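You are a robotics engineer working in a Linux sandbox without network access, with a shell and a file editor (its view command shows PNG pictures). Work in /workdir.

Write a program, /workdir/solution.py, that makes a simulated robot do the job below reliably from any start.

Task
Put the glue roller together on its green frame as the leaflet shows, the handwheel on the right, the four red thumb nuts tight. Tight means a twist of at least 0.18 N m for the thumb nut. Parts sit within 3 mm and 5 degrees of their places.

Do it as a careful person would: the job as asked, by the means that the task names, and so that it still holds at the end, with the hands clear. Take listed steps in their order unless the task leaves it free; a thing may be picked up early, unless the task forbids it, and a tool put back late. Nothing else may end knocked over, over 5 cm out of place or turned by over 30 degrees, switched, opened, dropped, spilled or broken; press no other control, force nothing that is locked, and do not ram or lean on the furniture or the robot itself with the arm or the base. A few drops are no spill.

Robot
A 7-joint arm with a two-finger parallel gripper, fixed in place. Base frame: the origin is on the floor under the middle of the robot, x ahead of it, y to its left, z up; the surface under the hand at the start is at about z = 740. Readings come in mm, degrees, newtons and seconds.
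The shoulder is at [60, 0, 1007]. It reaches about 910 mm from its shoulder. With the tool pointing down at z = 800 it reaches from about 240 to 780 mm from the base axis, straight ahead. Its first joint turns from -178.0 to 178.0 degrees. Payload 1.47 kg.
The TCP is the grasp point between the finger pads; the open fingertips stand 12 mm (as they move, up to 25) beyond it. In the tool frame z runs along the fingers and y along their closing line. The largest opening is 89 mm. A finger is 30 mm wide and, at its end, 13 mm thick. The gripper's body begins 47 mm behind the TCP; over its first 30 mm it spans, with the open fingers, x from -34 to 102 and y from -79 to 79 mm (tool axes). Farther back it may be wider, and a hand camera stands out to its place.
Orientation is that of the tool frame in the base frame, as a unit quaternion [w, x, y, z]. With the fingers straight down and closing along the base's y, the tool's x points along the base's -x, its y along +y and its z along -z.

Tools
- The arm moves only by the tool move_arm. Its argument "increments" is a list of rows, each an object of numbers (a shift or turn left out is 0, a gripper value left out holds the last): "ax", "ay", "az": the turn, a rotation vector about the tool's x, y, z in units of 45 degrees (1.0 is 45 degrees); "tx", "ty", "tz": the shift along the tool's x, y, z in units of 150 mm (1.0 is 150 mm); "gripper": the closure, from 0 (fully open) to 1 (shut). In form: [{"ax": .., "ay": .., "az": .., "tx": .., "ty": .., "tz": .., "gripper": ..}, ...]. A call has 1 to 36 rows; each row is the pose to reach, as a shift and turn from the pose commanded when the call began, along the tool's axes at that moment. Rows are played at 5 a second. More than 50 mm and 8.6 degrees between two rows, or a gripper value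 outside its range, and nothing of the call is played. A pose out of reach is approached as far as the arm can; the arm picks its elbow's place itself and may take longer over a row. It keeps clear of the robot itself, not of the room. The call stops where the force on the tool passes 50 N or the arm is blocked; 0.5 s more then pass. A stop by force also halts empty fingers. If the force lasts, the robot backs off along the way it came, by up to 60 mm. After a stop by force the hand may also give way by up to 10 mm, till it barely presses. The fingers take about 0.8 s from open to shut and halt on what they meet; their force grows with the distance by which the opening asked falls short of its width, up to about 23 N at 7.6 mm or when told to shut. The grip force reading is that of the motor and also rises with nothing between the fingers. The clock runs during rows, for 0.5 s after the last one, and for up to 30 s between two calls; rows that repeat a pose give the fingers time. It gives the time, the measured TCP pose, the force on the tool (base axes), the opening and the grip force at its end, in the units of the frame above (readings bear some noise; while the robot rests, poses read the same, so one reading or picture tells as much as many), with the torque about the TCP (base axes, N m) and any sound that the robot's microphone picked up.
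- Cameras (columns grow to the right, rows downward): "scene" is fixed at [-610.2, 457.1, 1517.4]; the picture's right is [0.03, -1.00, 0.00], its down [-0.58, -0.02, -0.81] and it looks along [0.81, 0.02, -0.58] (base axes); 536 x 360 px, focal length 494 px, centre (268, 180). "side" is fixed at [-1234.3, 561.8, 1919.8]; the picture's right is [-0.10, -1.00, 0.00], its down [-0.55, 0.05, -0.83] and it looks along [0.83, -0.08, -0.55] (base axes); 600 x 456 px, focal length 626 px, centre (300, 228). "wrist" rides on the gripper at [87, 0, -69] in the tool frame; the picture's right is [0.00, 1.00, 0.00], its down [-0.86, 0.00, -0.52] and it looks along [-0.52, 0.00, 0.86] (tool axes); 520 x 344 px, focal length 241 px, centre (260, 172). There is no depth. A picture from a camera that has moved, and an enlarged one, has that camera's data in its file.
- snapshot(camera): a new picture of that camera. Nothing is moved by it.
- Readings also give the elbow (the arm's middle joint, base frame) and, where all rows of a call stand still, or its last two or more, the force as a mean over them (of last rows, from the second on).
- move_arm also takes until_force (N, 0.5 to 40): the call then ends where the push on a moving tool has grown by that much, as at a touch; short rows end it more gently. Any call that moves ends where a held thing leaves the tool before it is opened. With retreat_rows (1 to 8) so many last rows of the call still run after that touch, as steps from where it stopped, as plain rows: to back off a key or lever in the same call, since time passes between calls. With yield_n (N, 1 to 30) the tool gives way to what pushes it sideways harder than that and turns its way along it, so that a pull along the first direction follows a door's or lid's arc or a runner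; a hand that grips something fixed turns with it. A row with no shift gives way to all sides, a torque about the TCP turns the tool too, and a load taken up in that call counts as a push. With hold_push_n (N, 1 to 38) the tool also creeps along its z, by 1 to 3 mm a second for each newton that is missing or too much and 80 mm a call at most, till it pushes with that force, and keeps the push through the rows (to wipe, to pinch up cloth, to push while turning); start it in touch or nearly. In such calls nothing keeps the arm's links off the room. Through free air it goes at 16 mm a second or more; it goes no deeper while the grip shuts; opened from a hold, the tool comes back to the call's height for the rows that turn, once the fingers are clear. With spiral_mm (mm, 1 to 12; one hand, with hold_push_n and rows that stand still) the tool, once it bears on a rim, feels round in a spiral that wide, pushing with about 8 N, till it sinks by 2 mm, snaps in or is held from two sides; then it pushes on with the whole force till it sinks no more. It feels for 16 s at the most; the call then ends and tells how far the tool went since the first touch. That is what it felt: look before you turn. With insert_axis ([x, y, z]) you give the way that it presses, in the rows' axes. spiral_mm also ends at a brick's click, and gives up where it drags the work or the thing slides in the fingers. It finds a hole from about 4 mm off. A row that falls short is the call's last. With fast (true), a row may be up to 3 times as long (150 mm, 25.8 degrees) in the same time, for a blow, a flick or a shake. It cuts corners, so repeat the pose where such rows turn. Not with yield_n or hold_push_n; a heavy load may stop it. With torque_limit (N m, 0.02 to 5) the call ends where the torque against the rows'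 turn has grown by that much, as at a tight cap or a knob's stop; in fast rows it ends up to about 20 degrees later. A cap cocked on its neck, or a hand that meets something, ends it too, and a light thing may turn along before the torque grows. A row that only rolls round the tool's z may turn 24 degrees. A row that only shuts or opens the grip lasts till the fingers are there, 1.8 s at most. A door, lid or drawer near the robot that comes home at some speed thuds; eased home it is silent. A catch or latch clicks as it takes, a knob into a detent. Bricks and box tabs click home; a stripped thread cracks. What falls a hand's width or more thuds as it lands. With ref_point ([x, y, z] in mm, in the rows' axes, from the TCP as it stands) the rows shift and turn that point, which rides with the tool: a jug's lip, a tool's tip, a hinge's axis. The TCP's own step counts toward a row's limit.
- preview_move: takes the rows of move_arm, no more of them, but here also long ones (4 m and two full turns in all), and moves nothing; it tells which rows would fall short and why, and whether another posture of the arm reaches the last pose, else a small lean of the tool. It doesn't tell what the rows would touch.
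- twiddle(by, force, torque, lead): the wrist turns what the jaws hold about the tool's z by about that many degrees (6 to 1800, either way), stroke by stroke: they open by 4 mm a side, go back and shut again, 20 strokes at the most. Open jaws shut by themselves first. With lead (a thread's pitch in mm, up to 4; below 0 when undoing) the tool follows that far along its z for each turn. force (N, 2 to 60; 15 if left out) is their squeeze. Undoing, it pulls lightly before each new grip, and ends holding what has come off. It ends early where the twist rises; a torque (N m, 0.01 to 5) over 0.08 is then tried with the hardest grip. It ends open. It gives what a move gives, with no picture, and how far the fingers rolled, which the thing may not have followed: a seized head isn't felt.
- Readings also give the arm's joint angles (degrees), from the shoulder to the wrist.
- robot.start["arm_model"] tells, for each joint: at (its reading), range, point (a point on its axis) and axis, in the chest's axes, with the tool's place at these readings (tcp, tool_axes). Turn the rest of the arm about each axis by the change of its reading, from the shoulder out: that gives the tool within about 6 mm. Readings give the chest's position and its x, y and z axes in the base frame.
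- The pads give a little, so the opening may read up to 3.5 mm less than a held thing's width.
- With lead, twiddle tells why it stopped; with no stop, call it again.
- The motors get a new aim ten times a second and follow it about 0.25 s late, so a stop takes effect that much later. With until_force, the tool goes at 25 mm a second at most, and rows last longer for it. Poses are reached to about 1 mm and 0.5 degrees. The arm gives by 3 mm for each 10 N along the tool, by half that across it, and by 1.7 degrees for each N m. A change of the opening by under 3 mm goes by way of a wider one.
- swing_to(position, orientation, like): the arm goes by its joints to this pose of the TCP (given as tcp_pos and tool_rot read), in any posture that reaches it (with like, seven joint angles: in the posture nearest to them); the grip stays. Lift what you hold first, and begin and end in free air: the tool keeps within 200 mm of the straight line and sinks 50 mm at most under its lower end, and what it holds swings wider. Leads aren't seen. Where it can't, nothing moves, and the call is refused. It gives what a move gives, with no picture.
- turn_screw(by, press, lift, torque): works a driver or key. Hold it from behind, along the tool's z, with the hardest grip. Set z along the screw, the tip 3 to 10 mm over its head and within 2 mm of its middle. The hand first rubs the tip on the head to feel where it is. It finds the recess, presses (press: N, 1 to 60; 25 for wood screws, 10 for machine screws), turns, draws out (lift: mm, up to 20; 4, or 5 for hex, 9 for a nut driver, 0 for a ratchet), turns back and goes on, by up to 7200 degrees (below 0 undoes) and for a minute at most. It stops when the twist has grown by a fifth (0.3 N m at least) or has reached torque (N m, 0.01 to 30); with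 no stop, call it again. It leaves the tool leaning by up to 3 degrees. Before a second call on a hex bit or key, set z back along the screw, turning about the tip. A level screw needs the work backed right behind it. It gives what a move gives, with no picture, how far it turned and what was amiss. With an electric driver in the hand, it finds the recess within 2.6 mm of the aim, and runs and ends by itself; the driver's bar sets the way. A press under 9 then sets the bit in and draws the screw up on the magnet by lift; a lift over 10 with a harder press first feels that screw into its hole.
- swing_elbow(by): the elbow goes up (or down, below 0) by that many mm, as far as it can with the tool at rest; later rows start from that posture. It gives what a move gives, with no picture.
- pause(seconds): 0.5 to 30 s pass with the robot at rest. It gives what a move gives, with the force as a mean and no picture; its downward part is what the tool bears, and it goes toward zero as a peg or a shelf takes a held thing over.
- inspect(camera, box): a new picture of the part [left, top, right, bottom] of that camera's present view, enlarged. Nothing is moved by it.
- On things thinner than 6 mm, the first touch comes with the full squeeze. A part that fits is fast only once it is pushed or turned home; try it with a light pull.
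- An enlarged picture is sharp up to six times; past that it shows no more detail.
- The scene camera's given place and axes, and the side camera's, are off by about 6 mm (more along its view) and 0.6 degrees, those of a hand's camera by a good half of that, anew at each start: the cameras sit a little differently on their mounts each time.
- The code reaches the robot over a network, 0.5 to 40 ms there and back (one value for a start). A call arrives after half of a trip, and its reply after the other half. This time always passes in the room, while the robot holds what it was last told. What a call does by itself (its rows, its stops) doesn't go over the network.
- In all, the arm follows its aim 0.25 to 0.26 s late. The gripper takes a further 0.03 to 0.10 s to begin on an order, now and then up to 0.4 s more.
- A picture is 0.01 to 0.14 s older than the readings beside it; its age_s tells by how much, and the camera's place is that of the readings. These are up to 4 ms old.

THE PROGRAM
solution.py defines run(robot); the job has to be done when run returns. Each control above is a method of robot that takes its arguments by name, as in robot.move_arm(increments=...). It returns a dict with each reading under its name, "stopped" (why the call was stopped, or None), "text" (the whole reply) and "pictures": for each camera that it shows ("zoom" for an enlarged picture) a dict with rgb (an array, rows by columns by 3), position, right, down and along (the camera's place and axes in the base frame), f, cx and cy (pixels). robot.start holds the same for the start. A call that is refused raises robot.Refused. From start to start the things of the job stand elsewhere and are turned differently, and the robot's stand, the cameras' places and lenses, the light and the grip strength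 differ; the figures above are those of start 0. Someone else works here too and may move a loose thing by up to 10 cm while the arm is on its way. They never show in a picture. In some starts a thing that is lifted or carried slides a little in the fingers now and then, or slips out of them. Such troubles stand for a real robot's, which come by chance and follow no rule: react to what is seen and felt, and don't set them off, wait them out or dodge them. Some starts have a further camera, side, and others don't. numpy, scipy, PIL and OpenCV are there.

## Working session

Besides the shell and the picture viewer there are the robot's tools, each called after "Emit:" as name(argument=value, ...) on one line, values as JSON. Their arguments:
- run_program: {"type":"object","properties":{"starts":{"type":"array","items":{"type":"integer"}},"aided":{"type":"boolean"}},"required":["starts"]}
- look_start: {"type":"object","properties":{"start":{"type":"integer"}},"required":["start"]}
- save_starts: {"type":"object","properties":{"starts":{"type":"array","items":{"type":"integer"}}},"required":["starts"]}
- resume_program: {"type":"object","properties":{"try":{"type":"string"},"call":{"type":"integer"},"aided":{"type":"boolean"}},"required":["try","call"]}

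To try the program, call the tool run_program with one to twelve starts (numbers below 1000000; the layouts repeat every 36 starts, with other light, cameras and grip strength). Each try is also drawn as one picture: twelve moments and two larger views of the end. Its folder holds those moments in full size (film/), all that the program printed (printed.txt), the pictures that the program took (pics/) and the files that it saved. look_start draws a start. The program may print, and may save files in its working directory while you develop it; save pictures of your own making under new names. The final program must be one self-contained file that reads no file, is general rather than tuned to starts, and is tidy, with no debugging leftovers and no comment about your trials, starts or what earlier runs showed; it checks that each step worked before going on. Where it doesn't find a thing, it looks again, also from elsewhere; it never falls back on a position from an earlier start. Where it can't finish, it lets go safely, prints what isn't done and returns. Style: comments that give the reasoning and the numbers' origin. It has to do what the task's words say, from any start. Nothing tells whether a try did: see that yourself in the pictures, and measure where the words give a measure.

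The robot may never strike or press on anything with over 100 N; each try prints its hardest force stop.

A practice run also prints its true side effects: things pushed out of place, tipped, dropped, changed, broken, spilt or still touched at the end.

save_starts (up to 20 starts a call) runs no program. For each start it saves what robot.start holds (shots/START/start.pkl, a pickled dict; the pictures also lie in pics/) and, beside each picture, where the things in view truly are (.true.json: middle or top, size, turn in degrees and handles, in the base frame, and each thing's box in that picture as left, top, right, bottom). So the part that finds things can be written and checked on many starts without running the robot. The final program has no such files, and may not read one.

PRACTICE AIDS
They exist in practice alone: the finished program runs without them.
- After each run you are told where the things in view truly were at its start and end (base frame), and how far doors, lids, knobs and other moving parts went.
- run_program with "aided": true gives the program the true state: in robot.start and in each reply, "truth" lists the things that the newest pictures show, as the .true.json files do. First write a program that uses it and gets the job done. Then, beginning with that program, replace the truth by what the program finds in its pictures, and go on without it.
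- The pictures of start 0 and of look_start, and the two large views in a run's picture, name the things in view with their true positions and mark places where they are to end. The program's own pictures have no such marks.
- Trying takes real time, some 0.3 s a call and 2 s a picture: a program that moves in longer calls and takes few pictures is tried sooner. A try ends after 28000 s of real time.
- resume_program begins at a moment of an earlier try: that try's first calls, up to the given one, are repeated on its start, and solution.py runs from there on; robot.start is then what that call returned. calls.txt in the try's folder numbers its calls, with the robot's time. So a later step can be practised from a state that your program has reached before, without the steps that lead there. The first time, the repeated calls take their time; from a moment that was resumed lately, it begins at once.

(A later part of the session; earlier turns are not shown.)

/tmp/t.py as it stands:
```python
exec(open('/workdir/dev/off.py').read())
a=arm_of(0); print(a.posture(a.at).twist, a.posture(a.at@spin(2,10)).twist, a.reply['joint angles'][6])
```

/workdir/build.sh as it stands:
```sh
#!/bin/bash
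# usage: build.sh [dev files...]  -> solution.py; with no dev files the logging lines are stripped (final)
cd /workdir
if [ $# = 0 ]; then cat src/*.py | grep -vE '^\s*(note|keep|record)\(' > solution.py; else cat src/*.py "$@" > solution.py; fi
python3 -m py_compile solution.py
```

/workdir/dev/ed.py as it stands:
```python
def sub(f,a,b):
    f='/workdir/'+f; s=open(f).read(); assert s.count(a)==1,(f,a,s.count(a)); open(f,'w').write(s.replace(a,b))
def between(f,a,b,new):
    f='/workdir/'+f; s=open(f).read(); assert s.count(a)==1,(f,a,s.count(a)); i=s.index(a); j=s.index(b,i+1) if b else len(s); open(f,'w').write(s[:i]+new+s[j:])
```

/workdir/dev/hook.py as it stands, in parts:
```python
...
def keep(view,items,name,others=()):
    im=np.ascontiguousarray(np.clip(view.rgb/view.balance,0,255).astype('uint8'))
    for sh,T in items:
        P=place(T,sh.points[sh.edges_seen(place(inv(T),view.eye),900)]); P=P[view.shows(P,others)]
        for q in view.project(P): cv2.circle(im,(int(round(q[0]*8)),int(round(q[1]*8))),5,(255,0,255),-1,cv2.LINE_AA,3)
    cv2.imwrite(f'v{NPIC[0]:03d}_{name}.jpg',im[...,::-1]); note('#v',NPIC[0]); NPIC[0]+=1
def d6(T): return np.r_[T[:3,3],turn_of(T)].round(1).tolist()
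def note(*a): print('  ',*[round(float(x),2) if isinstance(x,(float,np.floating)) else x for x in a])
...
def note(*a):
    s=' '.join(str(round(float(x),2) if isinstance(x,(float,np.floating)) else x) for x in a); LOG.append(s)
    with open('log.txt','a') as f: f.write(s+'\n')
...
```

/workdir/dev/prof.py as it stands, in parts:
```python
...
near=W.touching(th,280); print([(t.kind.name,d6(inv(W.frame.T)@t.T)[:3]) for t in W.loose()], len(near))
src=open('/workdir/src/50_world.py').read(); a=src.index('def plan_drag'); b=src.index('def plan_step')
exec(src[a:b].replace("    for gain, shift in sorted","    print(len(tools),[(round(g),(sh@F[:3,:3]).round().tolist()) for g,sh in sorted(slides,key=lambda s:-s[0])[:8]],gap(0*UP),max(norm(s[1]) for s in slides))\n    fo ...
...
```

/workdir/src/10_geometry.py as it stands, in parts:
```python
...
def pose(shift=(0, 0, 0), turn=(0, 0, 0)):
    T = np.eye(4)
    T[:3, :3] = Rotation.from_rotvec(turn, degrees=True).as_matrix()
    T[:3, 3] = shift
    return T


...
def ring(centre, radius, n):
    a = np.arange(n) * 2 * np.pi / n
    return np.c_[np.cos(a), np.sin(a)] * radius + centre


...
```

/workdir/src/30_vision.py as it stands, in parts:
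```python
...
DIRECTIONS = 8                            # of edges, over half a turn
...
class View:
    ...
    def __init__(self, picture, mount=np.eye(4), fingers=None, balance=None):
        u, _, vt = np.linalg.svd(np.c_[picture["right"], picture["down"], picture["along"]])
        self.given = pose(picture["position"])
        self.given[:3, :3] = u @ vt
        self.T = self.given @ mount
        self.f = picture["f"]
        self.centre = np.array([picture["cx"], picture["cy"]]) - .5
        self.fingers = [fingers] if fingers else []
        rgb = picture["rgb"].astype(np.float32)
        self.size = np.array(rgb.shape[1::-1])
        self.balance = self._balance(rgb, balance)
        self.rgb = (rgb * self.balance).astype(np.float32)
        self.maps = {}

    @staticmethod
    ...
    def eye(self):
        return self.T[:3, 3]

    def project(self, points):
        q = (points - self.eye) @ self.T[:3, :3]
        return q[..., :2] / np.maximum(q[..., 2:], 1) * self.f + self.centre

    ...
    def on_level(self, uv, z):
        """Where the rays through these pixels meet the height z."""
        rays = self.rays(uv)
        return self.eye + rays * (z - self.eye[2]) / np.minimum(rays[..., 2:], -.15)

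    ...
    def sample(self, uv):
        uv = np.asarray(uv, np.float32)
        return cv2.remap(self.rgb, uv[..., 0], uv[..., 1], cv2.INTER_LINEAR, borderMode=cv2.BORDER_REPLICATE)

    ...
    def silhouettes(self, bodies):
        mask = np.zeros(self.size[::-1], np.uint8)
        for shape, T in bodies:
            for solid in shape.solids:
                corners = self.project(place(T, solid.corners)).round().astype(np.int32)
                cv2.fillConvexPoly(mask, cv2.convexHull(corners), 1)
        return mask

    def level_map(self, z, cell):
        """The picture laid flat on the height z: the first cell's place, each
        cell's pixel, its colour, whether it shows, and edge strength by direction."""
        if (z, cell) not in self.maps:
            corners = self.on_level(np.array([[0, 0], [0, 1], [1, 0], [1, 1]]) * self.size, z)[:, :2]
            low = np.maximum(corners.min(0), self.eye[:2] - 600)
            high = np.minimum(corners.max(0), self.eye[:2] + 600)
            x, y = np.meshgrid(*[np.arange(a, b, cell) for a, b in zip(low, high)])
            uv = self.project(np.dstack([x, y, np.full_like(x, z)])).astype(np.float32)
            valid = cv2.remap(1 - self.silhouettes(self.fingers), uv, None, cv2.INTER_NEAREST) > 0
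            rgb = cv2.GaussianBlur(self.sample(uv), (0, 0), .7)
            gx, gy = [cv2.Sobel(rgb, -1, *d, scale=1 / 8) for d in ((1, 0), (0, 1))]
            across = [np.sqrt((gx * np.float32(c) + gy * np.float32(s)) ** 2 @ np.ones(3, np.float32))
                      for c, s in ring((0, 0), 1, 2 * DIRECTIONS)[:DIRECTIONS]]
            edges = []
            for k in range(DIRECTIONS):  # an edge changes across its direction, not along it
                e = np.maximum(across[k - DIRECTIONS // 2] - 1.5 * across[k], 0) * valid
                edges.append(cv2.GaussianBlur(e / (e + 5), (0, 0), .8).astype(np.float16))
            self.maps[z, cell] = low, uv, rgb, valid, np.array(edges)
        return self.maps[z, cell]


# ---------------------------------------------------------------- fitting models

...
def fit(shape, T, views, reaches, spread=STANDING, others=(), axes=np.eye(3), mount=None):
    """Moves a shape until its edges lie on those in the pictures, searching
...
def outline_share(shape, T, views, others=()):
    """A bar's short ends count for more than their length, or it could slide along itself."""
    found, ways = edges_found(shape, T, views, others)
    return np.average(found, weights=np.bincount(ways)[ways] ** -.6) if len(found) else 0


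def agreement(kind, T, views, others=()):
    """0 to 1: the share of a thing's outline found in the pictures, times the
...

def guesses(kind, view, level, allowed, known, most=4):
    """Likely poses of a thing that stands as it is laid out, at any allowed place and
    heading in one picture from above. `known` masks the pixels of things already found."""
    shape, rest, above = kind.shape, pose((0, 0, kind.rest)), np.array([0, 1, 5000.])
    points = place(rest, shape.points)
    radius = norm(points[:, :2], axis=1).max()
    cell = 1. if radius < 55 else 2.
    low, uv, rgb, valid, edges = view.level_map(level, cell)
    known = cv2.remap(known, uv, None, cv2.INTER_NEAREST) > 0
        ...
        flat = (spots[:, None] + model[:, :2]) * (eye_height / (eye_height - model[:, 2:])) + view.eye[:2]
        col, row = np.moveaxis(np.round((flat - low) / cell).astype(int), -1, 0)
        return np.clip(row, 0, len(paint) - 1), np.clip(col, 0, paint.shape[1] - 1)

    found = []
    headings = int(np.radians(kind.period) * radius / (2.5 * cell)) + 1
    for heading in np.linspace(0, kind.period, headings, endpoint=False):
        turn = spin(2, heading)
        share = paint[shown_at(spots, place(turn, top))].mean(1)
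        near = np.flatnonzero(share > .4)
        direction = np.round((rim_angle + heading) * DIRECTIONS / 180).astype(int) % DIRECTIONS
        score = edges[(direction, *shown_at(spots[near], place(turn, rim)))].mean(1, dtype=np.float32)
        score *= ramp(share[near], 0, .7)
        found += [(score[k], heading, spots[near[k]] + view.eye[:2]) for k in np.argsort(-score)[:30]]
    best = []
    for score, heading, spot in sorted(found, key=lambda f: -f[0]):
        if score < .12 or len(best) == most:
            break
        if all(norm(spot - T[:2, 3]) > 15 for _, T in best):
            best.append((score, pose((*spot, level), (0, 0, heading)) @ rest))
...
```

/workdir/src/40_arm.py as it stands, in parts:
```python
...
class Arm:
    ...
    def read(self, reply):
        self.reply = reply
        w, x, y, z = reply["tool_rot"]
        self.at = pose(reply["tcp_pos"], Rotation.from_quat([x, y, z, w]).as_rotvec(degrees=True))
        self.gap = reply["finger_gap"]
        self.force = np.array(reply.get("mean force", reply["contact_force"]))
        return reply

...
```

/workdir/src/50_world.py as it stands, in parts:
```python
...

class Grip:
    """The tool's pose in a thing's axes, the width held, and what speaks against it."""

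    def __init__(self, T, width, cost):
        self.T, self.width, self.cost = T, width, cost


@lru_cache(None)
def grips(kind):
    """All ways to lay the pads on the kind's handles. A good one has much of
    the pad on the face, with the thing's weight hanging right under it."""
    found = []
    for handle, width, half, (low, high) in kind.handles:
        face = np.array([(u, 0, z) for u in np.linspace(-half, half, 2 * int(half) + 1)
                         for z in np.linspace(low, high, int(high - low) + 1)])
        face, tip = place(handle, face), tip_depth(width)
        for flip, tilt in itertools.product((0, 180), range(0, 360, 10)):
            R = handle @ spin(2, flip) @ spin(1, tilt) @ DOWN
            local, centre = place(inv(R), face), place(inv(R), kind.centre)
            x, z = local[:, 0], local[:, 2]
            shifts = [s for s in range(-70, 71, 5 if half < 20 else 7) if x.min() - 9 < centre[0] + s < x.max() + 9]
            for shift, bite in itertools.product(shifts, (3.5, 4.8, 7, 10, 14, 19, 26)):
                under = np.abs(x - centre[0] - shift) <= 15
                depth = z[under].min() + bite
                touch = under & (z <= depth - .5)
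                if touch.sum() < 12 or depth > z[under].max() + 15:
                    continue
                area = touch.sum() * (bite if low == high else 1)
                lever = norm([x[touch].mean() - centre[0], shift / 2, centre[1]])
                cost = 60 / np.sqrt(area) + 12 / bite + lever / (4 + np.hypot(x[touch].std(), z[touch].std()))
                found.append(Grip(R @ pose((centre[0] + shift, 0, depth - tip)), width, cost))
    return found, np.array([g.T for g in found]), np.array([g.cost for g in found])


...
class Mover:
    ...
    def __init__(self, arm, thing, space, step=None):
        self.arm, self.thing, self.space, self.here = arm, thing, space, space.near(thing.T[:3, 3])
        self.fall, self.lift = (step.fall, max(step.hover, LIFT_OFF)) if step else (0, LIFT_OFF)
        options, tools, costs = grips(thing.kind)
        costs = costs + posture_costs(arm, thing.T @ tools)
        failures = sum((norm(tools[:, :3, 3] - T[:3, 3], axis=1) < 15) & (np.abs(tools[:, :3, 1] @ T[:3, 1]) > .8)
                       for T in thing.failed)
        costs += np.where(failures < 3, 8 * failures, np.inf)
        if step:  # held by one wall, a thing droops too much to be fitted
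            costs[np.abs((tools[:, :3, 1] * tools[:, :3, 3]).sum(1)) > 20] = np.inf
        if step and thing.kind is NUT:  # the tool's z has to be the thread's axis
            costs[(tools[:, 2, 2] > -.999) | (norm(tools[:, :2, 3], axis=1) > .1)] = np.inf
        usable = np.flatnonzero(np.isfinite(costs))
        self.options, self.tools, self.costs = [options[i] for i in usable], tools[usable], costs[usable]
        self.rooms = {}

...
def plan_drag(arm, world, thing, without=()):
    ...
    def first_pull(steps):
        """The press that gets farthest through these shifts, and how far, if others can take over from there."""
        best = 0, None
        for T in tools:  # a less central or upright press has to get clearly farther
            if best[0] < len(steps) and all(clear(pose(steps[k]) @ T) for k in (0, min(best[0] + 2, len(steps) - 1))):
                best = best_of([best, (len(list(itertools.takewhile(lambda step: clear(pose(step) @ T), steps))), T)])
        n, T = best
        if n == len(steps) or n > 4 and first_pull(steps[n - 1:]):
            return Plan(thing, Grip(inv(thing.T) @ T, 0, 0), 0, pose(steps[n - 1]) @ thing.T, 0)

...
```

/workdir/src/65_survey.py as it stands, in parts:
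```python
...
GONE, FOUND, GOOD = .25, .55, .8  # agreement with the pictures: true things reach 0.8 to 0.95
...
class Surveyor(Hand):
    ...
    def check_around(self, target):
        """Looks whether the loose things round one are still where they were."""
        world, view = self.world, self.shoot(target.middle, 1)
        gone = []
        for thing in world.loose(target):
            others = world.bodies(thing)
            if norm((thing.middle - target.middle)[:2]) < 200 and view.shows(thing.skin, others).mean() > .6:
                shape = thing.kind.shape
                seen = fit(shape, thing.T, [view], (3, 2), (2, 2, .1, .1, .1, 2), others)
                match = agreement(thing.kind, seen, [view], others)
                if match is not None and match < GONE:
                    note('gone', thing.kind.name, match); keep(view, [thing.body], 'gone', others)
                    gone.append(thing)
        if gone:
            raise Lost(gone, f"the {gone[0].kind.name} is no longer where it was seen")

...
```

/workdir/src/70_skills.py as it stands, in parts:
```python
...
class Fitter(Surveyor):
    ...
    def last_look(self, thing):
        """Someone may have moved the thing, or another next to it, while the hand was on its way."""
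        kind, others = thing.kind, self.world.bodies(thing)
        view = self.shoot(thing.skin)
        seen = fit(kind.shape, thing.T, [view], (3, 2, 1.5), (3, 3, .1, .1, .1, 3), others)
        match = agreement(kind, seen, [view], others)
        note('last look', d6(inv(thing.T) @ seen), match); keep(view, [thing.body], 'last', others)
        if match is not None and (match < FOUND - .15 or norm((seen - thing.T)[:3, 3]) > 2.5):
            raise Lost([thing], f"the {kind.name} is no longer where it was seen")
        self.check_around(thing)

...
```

View /workdir/pics/m.png

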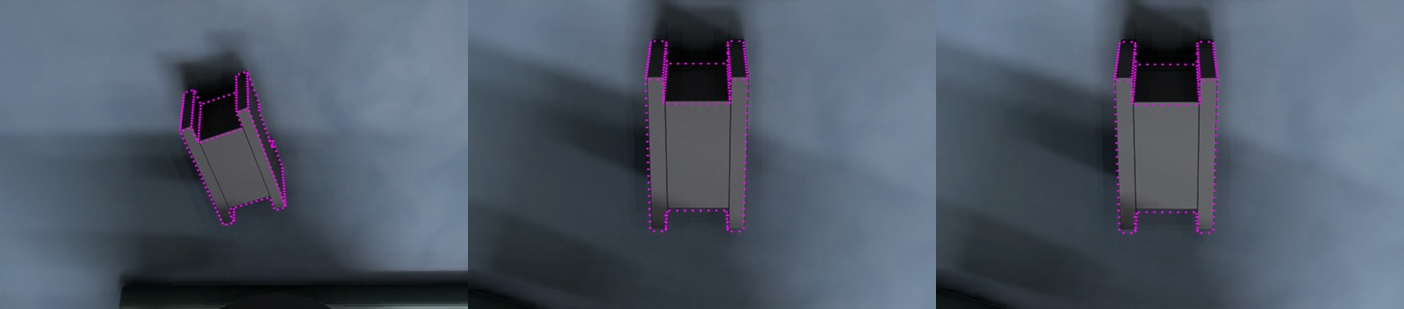

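```bash
cd /workdir; cat > /tmp/e.py <<'E'
exec(open('dev/ed.py').read())
sub('src/30_vision.py','''def guesses(kind''','''def presence(kind, T, view, others):
    """0 to 1: whether a known thing is still there. In a single picture
    glare may spoil its colour, so a clear outline also counts."""
    match = agreement(kind, T, [view], others)
    return 1 if match is None else max(match, outline_share(kind.shape, T, [view], others) - .35)


def guesses(kind''')
sub('src/70_skills.py','''        match = agreement(kind, seen, [view], others)
        note('last look', d6(inv(thing.T) @ seen), match); keep(view, [thing.body], 'last', others)
        if match is not None and (match < FOUND - .15 or norm((seen - thing.T)[:3, 3]) > 2.5):
''','''        note('last look', d6(inv(thing.T) @ seen), agreement(kind, seen, [view], others), presence(kind, seen, view, others)); keep(view, [thing.body], 'last', others)
        if presence(kind, seen, view, others) < FOUND - .15 or norm((seen - thing.T)[:3, 3]) > 2.5:
''')
sub('src/65_survey.py','''                shape = thing.kind.shape
                seen = fit(shape, thing.T, [view], (3, 2), (2, 2, .1, .1, .1, 2), others)
                match = agreement(thing.kind, seen, [view], others)
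                if match is not None and match < GONE:
                    note('gone', thing.kind.name, match); keep(view, [thing.body], 'gone', others)
''','''                seen = fit(thing.kind.shape, thing.T, [view], (3, 2), (2, 2, .1, .1, .1, 2), others)
                if presence(thing.kind, seen, view, others) < GONE:
                    note('gone', thing.kind.name); keep(view, [thing.body], 'gone', others)
''')
E
python3 /tmp/e.py; grep -h "last look" runs/02[5678]*/log.txt | awk '{print $NF}' | sort | uniq -c | sort -k2 | head -40 | tr '\n' ';'; echo; grep -h "last look.*None" runs/02*/log.txt | head; sleep 330; cat /tmp/p0.txt /tmp/p1.txt | sort -n | cut -c1-250
```

```text
      2 0.0;      1 0.1;      1 0.13;      1 0.19;      1 0.24;      1 0.35;      1 0.41;      1 0.42;      1 0.48;      1 0.49;      1 0.52;      1 0.55;      1 0.56;      2 0.58;      1 0.59;      1 0.62;      3 0.63;      2 0.64;      1 0.65;      2 0.66;      1 0.67;      1 0.69;      2 0.7;      2 0.71;      1 0.72;      1 0.73;      1 0.74;      3 0.77;      3 0.78;      1 0.79;      3 0.8;      2 0.81;      4 0.82;      2 0.83;      2 0.84;      3 0.85;      8 0.86;      7 0.87;      6 0.88;      6 0.89;
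last look [0.0, 1.3, 0.0, -0.0, 0.0, -0.1] None
last look [-0.3, -0.2, 0.1, -0.0, -0.0, -0.1] None
last look [0.1, 0.0, -0.0, 0.0, 0.0, 0.0] None
0 43s black:park black [-44  79]->[240  44] c13 p3.5 w34 l30 9s
1 34s 
2 21s black:park black [19 81]->[180  32] c11 p5 w34 l0 8s | thumb:park thumb [155 -44]->[192  32] c8 p8 w26 l0 1s | thumb:park thumb [ 19 237]->[192  32] c13 p8 w26 l30 0s
3 13s 
4 14s 
5 11s 
6 14s 
7 36s brass:park brass [ -78 -132]->[192  56] c14 p3.5 w20 l0 8s | glue :park glue  [-262  104]->[216  80] c6 p8 w2 l0 7s
8 12s thumb:park thumb [147  47]->[492  92] c9 p5 w26 l0 1s
9 12s 
10 12s 
11 25s brass:park brass [247 218]->[300 -16] c9 p8 w20 l30 6s | glue :park glue  [-368   90]->[ 528 -100] c17 p3.5 w2 l30 4s | thumb:park thumb [128  90]->[288  -4] c8 p8 w26 l0 1s | thumb:park thumb [163 150]->[288  -4] c9 p8 w26 l10 0s
12 14s brass:park brass [ 57 228]->[107 179] c0 p0 w0 l0 2s
13 21s brass:seat [139 -91]->[-85   0] c31 p5 w20 l10 5s | brass:park brass [192 213]->[228 116] c5 p8 w34 l0 7s
14 15s 
15 13s feed :park feed  [216 217]->[264  -4] c14 p5 w11 l10 1s | thumb:park thumb [156   3]->[240  20] c8 p8 w26 l0 1s | thumb:park thumb [104 225]->[240  20] c11 p8 w26 l10 0s
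16 14s glue :park glue  [-228   80]->[504 140] c9 p5 w2 l10 4s
17 20s steel:park white [122 -43]->[192  -4] c5 p5 w34 l0 10s
18 10s 
19 19s brass:park brass [ 55 205]->[-468  -28] c9 p5 w34 l20 9s
20 17s 
21 13s glue :park glue  [-203   99]->[-480  -16] c5 p8 w2 l0 4s
22 25s brass:seat [323 204]->[85  0] c35 p2 w20 l10 4s | steel:park white [128  -6]->[-468   -4] c5 p8 w34 l10 11s | thumb:park thumb [126  50]->[-468   32] c14 p3.5 w26 l10 3s
23 11s 
24 15s glue :park glue  [-268  108]->[264  44] c5 p8 w2 l0 4s
25 18s glue :park glue  [-247   82]->[312 -40] c9 p5 w58 l20 5s | thumb:park thumb [165 196]->[192  20] c9 p8 w26 l10 0s
26 28s brass:park brass [199 220]->[312 -16] c10 p8 w34 l30 8s | glue :park glue  [ 11 201]->[264  80] c8 p8 w2 l20 5s | thumb:park thumb [165 142]->[312  -4] c7 p8 w26 l0 1s
27 16s black:seat [ -33 -130]->[-85   0] c38 p8 w34 l10 6s | thumb:park thumb [ 22 230]->[228 116] c10 p5 w26 l0 0s
28 13s brass:seat [117  95]->[85  0] c33 p5 w20 l40 4s | thumb:park thumb [159   5]->[240 140] c8 p8 w26 l0 1s
29 25s brass:park brass [-122  107]->[156 104] c15 p5 w34 l40 8s | thumb:park thumb [142 -33]->[156 104] c11 p8 w26 l10 2s
30 38s brass:park feed  [167   7]->[180 128] c9 p8 w11 l0 14s | brass:seat [342 226]->[85  0] c53 p8 w20 l50 1s | black:park black [13 89]->[132 128] c8 p5 w34 l10 7s
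31 16s brass:park brass [188 191]->[264   8] c8 p8 w20 l20 4s | thumb:park thumb [149  42]->[264   8] c8 p8 w26 l0 1s
32 13s thumb:park thumb [144 -18]->[288 -28] c11 p8 w26 l10 2s
33 17s glue :park glue  [-277   85]->[528 104] c11 p5 w2 l10 4s | thumb:park thumb [-21 181]->[492 116] c8 p8 w26 l0 0s
34 18s black:park black [  21 -149]->[492  80] c7 p8 w34 l0 3s
35 27s brass:park brass [221 224]->[204 116] c7 p8 w20 l10 7s | glue :park glue  [-261   83]->[216 104] c10 p5 w2 l10 4s | thumb:park thumb [148  20]->[192 104] c10 p8 w26 l10 2s | thumb:park thumb [115  93]->[192 104] c9 p5 w26 l0 1s
```

```bash
cd /workdir; ./build.sh dev/hook.py
```

```text
(no output)
```

Emit:
run_program(starts=[121,122,129,133,138,139,140,141,142,128,134,143], aided=true)

```text
start 121: the program did not end by itself; ended at 72 s after 57 calls; force stops 0; side effects: none; picture: runs/029_start121/film.png
truly, at the start (base frame, mm): steel glue roller middle [135.0, 472.0, 778.0], turned -45.0 degrees; rubber roller middle [188.0, 541.0, 778.0], turned -45.0 degrees; glue trough middle [256.0, 595.0, 754.0], turned -45.0 degrees; feed table middle [602.0, 12.0, 767.0], turned 161.0 degrees; orange wiper bar middle [467.0, 424.0, 765.0], turned -45.0 degrees; brass bearing block middle [416.0, 177.0, 750.0], turned -48.0 degrees; white spacer block middle [770.0, 272.0, 777.0], turned 73.0 degrees; black bearing block middle [473.0, 200.0, 751.0], turned 175.0 degrees; bridge bar middle [689.0, 173.0, 761.0], turned -45.0 degrees; brass bearing block middle [668.0, 354.0, 750.0], turned -85.0 degrees; white spacer block middle [760.0, -5.0, 777.0], turned -93.0 degrees; black bearing block middle [795.0, 213.0, 751.0], turned -60.0 degrees; bridge bar middle [725.0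, 138.0, 761.0], turned -45.0 degrees; thumb nut middle [533.0, 254.0, 748.0], turned 57.0 degrees; thumb nut middle [563.0, 193.0, 748.0], turned 127.0 degrees; thumb nut middle [556.0, 413.0, 748.0], turned 48.0 degrees
truly, at the end (base frame, mm): steel glue roller middle [135.0, 472.0, 778.0], turned -45.0 degrees; rubber roller middle [188.0, 541.0, 778.0], turned -45.0 degrees; glue trough middle [256.0, 595.0, 754.0], turned -45.0 degrees; feed table middle [602.0, 12.0, 767.0], turned 161.0 degrees; orange wiper bar middle [467.0, 424.0, 765.0], turned -45.0 degrees; brass bearing block middle [416.0, 177.0, 750.0], turned -48.0 degrees; white spacer block middle [770.0, 272.0, 777.0], turned 73.0 degrees; black bearing block middle [473.0, 200.0, 751.0], turned 175.0 degrees; bridge bar middle [689.0, 173.0, 761.0], turned -45.0 degrees; brass bearing block middle [668.0, 354.0, 750.0], turned -85.0 degrees; white spacer block middle [760.0, -5.0, 777.0], turned -93.0 degrees; black bearing block middle [795.0, 213.0, 751.0], turned -60.0 degrees; bridge bar middle [725.0, 138.0, 761.0], turned -45.0 degrees; thumb nut middle [533.0, 254.0, 748.0], turned 57.0 degrees; thumb nut middle [563.0, 193.0, 748.0], turned 127.0 degrees; thumb nut middle [556.0, 413.0, 748.0], turned 48.0 degrees

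start 122: the simulator could not run this start; take another

start 129: the simulator could not run this start; take another

start 133: the simulator could not run this start; take another

start 138: the simulator could not run this start; take another

start 139: the program ran to its end; ended at 2833 s after 886 calls; force stops 0; side effects: none; picture: runs/029_start139/film.png
truly, at the start (base frame, mm): steel glue roller middle [171.0, 578.0, 778.0], turned -45.0 degrees; rubber roller middle [223.0, 647.0, 778.0], turned -45.0 degrees; glue trough middle [301.0, 678.0, 754.0], turned -41.0 degrees; feed table middle [741.0, 73.0, 759.0], turned -46.0 degrees; orange wiper bar middle [502.0, 530.0, 765.0], turned -45.0 degrees; brass bearing block middle [436.0, 275.0, 750.0], turned 118.0 degrees; white spacer block middle [597.0, 399.0, 777.0], turned -46.0 degrees; black bearing block middle [362.0, 297.0, 751.0], turned -157.0 degrees; bridge bar middle [725.0, 279.0, 761.0], turned -45.0 degrees; brass bearing block middle [685.0, 447.0, 750.0], turned 88.0 degrees; white spacer block middle [547.0, 225.0, 777.0], turned -46.0 degrees; black bearing block middle [683.0, 352.0, 751.0], turned 87.0 degrees; bridge bar middle [760.0, 244.0, 761.0], turned -45.0 degrees; thumb nut middle [505.0, 284.0, 748.0], turned -4.0 degrees; thumb nut middle [552.0, 369.0, 748.0], turned -90.0 degrees; thumb nut middle [616.0, 341.0, 748.0], turned -171.0 degrees
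truly, at the end (base frame, mm): steel glue roller middle [426.0, 438.0, 789.0], turned -45.0 degrees; rubber roller middle [417.0, 445.0, 863.0], turned -45.0 degrees; glue trough middle [417.0, 446.0, 766.0], turned 135.0 degrees; feed table middle [361.0, 388.0, 816.0], turned 135.0 degrees; orange wiper bar middle [438.0, 465.0, 803.0], turned -45.0 degrees; brass bearing block middle [357.0, 506.0, 780.0], turned 135.0 degrees; white spacer block middle [478.0, 385.0, 827.0], turned -45.0 degrees; black bearing block middle [478.0, 385.0, 874.0], turned 135.0 degrees; bridge bar middle [358.0, 505.0, 889.0], turned -45.0 degrees; brass bearing block middle [477.0, 385.0, 780.0], turned 135.0 degrees; white spacer block middle [357.0, 505.0, 827.0], turned -45.0 degrees; black bearing block middle [357.0, 505.0, 874.0], turned 135.0 degrees; bridge bar middle [477.0, 385.0, 889.0], turned -45.0 degrees; thumb nut middle [454.0, 362.0, 902.0], turned -101.0 degrees; thumb nut middle [501.0, 409.0, 902.0], turned -109.0 degrees; thumb nut middle [334.0, 482.0, 902.0], turned 158.0 degrees
thumb nut: the arm was stopped: stopped in row 7: the held thing left the tool; the commanded pose is now the measured one
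The glue roller is together; the thumb nuts bore 0.30, 0.30, 0.30, 0.30 N m.
{'aside': 72, 'swings': 1, 'back': 23} 4173 {'move_arm': (687, 2156), 'snapshot': (2, 2), 'inspect': (180, 181), 'swing_elbow': (1, 2), 'twiddle': (16, 889)}

start 140: the simulator could not run this start; take another

start 141: the simulator could not run this start; take another

start 142: the simulator could not run this start; take another

start 128: the simulator could not run this start; take another

start 134: the simulator could not run this start; take another

start 143: the simulator could not run this start; take another
```

```bash
cd /workdir; free -m; df -h /workdir /tmp | cat; ps aux --sort=-%mem | head -8 | cut -c1-200; ls runs | grep 029; for d in runs/029*; do echo $d; ls $d | wc -l; done; cat runs/029_start121/log.txt | tail; tail -5 runs/029_start121/calls.txt; cat runs/029_start121/printed.txt; du -sh runs
```

```text
               total        used        free      shared  buff/cache   available
Mem:            3987         292        3769          13          99        3694
Swap:              0           0           0
Filesystem      Size  Used Avail Use% Mounted on
/dev/vda        252G  3.6G   78G   5% /
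/dev/vda        252G  3.6G   78G   5% /
USER       PID %CPU %MEM    VSZ   RSS TTY      STAT START   TIME COMMAND
root         1  0.3  0.2  62224 11460 ?        S<Ll Dec21   1:03 /process_api --firecracker-init --addr 0.0.0.0:2024 --max-ws-buffer-size 32768 --block-local-connections --log-vsock-port 5002 --contro
agent    31498  0.0  0.1   7112  4220 ?        R    01:51   0:00 ps aux --sort=-%mem
agent    31500  0.0  0.0   7696  3408 ?        S    01:51   0:00 cut -c1-200
agent    31499  0.0  0.0   7696  3320 ?        S    01:51   0:00 head -8
agent     1016  0.0  0.0   5776  3064 ?        Ss   Dec21   0:00 bash /dev/fd/3
agent    31491  0.0  0.0   5776  3056 ?        S    01:51   0:00 bash /dev/fd/3
029_start121
029_start122
029_start128
029_start129
029_start133
029_start134
029_start138
029_start139
029_start140
029_start141
029_start142
029_start143
runs/029_start121
7
runs/029_start122
4
runs/029_start128
4
runs/029_start129
4
runs/029_start133
4
runs/029_start134
4
runs/029_start138
4
runs/029_start139
129
runs/029_start140
4
runs/029_start141
4
runs/029_start142
4
runs/029_start143
4
elbow 78.7 -> 42.16
elbow 104.23 -> 24.84
elbow 91.12 -> 70.52
elbow 72.44 -> 48.68
calibrated 0.75 1 [-0.7, -0.8, -3.1, -0.1, -0.1, 0.0] 739.92
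calibrated 0.76 1 [-0.6, -1.0, -3.6, -0.1, -0.1, 0.0] 739.95
levelled 0.76 [-0.6, -1.0, -3.6, -0.1, -0.1, 0.0] 740.0
53 67.6 s move_arm
54 69.7 s move_arm
55 69.7 s inspect
56 71.9 s move_arm
57 71.9 s inspect
2.1G	runs
```

```bash
cd /workdir; ls -la --time-style=full-iso runs/029_start121 runs/029_start122 runs/029_start143 | cut -c20-; for s in 122 129 133 138 140 141 142 128 134 143; do echo $s $(ls -l --time-style=full-iso runs/029_start$s | awk '{print $7,$9}' | cut -c1-8,19- | tr '\n' ' '); done; tail -3 runs/029_start122/log.txt; dev/L 029_start139 160 | grep -n "PRINT\|STOP\|FIND\|GO F"; grep checkpoint runs/029_start139/log.txt | tr '\n' ';'
```

```text
 agent    4096 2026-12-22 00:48:42.474895536 +0000 .
 agent    4096 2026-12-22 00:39:32.562895536 +0000 ..
 agent    1052 1970-01-01 00:00:00.000000000 +0000 calls.txt
 agent    4096 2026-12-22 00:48:41.658895536 +0000 film
 agent 1476301 1970-01-01 00:00:00.000000000 +0000 film.png
 agent     262 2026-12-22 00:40:32.246895536 +0000 log.txt
 agent    4096 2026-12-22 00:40:27.406895536 +0000 pics
 agent       0 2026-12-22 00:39:00.202072912 +0000 printed.txt
 agent  128586 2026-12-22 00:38:59.697855878 +0000 solution.py



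 agent   4096 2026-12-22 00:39:37.910895536 +0000 .
 agent   4096 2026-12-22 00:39:32.562895536 +0000 ..
 agent   4096 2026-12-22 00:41:06.462895536 +0000 .link
 agent    190 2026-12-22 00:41:15.670895536 +0000 log.txt
 agent   4096 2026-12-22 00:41:06.398895536 +0000 pics
 agent      0 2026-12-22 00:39:29.474895536 +0000 printed.txt
 agent 128586 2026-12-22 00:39:28.945531987 +0000 solution.py



 agent   4096 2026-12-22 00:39:11.811065368 +0000 .
 agent   4096 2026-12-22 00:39:32.562895536 +0000 ..
 agent   4096 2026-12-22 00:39:51.850895536 +0000 .link
 agent    210 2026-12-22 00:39:54.486895536 +0000 log.txt
 agent   4096 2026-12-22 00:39:51.831011175 +0000 pics
 agent      0 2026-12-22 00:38:34.761486586 +0000 printed.txt
 agent 128586 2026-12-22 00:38:34.266895536 +0000 solution.py
122 00:41:15 log.txt 00:41:06 pics 00:39:29 printed.txt 00:39:28 solution.py
129 00:41:14 log.txt 00:41:06 pics 00:39:32 printed.txt 00:39:31 solution.py
133 00:41:01 log.txt 00:40:31 pics 00:39:05 printed.txt 00:39:04 solution.py
138 00:39:59 log.txt 00:39:58 pics 00:38:36 printed.txt 00:38:35 solution.py
140 00:40:47 log.txt 00:40:40 pics 00:39:03 printed.txt 00:39:03 solution.py
141 00:40:38 log.txt 00:40:32 pics 00:39:06 printed.txt 00:39:06 solution.py
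142 00:41:07 log.txt 00:41:00 pics 00:39:28 printed.txt 00:39:28 solution.py
128 00:40:06 log.txt 00:40:03 pics 00:38:36 printed.txt 00:38:36 solution.py
134 00:41:19 log.txt 00:41:11 pics 00:39:33 printed.txt 00:39:32 solution.py
143 00:39:54 log.txt 00:39:51 pics 00:38:34 printed.txt 00:38:34 solution.py
calibrated 0.83 1 [-3.5, 1.1, -2.5, 0.2, 0.2, 0.1] 740.36
calibrated 0.83 1 [-4.0, 1.5, -2.6, 0.3, 0.2, 0.1] 740.12
levelled 0.83 [-4.0, 1.5, -2.5, 0.3, 0.2, 0.1] 740.0
171:GO FAILED row 7: the held thing left the tool from [576.43 301.42 968.75] ((201.07), ([ 0.03, -0.13, -0. ])) to [500.97 408.39 968.56] ((209.94), ([ 0. , -0.26,
172:PRINT thumb nut: row 7: the held thing left the tool
174:FIND ['thumb nut'] -> [('thumb nut', [178.6, 20.4, 0.0, 0.0, -0.0, 50.9])]
189:PRINT The glue roller is together; the thumb nuts bore 0.30, 0.30, 0.30, 0.30 N m.
checkpoint 0 call 51 real 640;checkpoint 1 call 100 real 1140;checkpoint 2 call 156 real 1327;checkpoint 3 call 218 real 1525;checkpoint 4 call 251 real 1642;checkpoint 5 call 285 real 1758;checkpoint 6 call 320 real 1863;checkpoint 7 call 353 real 1957;checkpoint 8 call 390 real 2067;checkpoint 9 call 431 real 2159;checkpoint 10 call 474 real 2257;checkpoint 11 call 508 real 2352;checkpoint 12 call 559 real 2497;checkpoint 13 call 607 real 2621;checkpoint 14 call 662 real 2978;checkpoint 15 call 710 real 3252;checkpoint 16 call 761 real 3562;
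```

```bash
cd /workdir; cat > /tmp/e.py <<'E'
exec(open('dev/ed.py').read())
between('src/30_vision.py','        if (z, cell) not in self.maps:','# ---------------------------------------------------------------- fitting','''        corners = self.on_level(np.array([[0, 0], [0, 1], [1, 0], [1, 1]]) * self.size, z)[:, :2]
        low = np.maximum(corners.min(0), self.eye[:2] - 600)
        high = np.minimum(corners.max(0), self.eye[:2] + 600)
        x, y = np.meshgrid(*[np.arange(a, b, cell) for a, b in zip(low, high)])
        uv = self.project(np.dstack([x, y, np.full_like(x, z)])).astype(np.float32)
        valid = cv2.remap(1 - self.silhouettes(self.fingers), uv, None, cv2.INTER_NEAREST) > 0
        rgb = cv2.GaussianBlur(self.sample(uv), (0, 0), .7)
        gx, gy = [cv2.Sobel(rgb, -1, *d, scale=1 / 8) for d in ((1, 0), (0, 1))]
        change = [np.sqrt((gx * np.float32(c) + gy * np.float32(s)) ** 2 @ np.ones(3, np.float32))
                  for c, s in ring((0, 0), 1, 2 * DIRECTIONS)[:DIRECTIONS]]
        edges = []
        for k in range(DIRECTIONS):  # a picture changes across an edge, not along it
            e = np.maximum(change[k - DIRECTIONS // 2] - 1.5 * change[k], 0) * valid
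            edges.append(cv2.GaussianBlur(e / (e + 5), (0, 0), .8))
        return low, uv, rgb, valid, np.array(edges)


''')
sub('src/30_vision.py','        self.maps = {}\n','')
sub('src/30_vision.py','.mean(1, dtype=np.float32)','.mean(1)')
between('src/50_world.py','class Grip:','@lru_cache','''class Grip:
    """The tool's pose in a thing's axes, and the width held."""

    def __init__(self, T, width):
        self.T, self.width = T, width


''')
sub('src/50_world.py','''All ways to lay the pads on the kind's handles. A good one has much of
    the pad on the face, with the thing's weight hanging right under it."""''','''All ways to lay the pads on the kind's handles: tool poses, widths and costs. A good
    one has much of the pad on the face, with the thing's weight hanging right under it."""''')
sub('src/50_world.py','''                found.append(Grip(R @ pose((centre[0] + shift, 0, depth - tip)), width, cost))
    return found, np.array([g.T for g in found]), np.array([g.cost for g in found])''','''                found.append((R @ pose((centre[0] + shift, 0, depth - tip)), width, cost))
    return [np.array(column) for column in zip(*found)]''')
sub('src/50_world.py','options, tools, costs = grips','tools, widths, costs = grips')
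sub('src/50_world.py','''        usable = np.flatnonzero(np.isfinite(costs))
        self.options, self.tools, self.costs = [options[i] for i in usable], tools[usable], costs[usable]
''','''        usable = np.isfinite(costs)
        self.tools, self.costs = tools[usable], costs[usable]
        self.options = list(map(Grip, self.tools, widths[usable].tolist()))
''')
sub('src/50_world.py','Grip(inv(thing.T) @ T, 0, 0)','Grip(inv(thing.T) @ T, 0)')
E
python3 /tmp/e.py; python3 /tmp/t.py
```

```text
libs 78 78
loaded 102 96
scan 158 158
20 [520 344]
search 178 161
43.653183937072754 17
rests 178 161
0.0
del 178 124
grips 178 128
[14186, 32198, 3824, 22919, 15808, 20494, 3824, 14448, 11622, 18704]
plan 178 139
plan 178 139
plan 178 143
plan 178 143
free 178 134
```

```bash
cd /workdir; ./build.sh dev/hook.py; rm -rf runs/029_start1{22,28,29,33,34,38,40,41,42,43}
```

```text
(no output)
```

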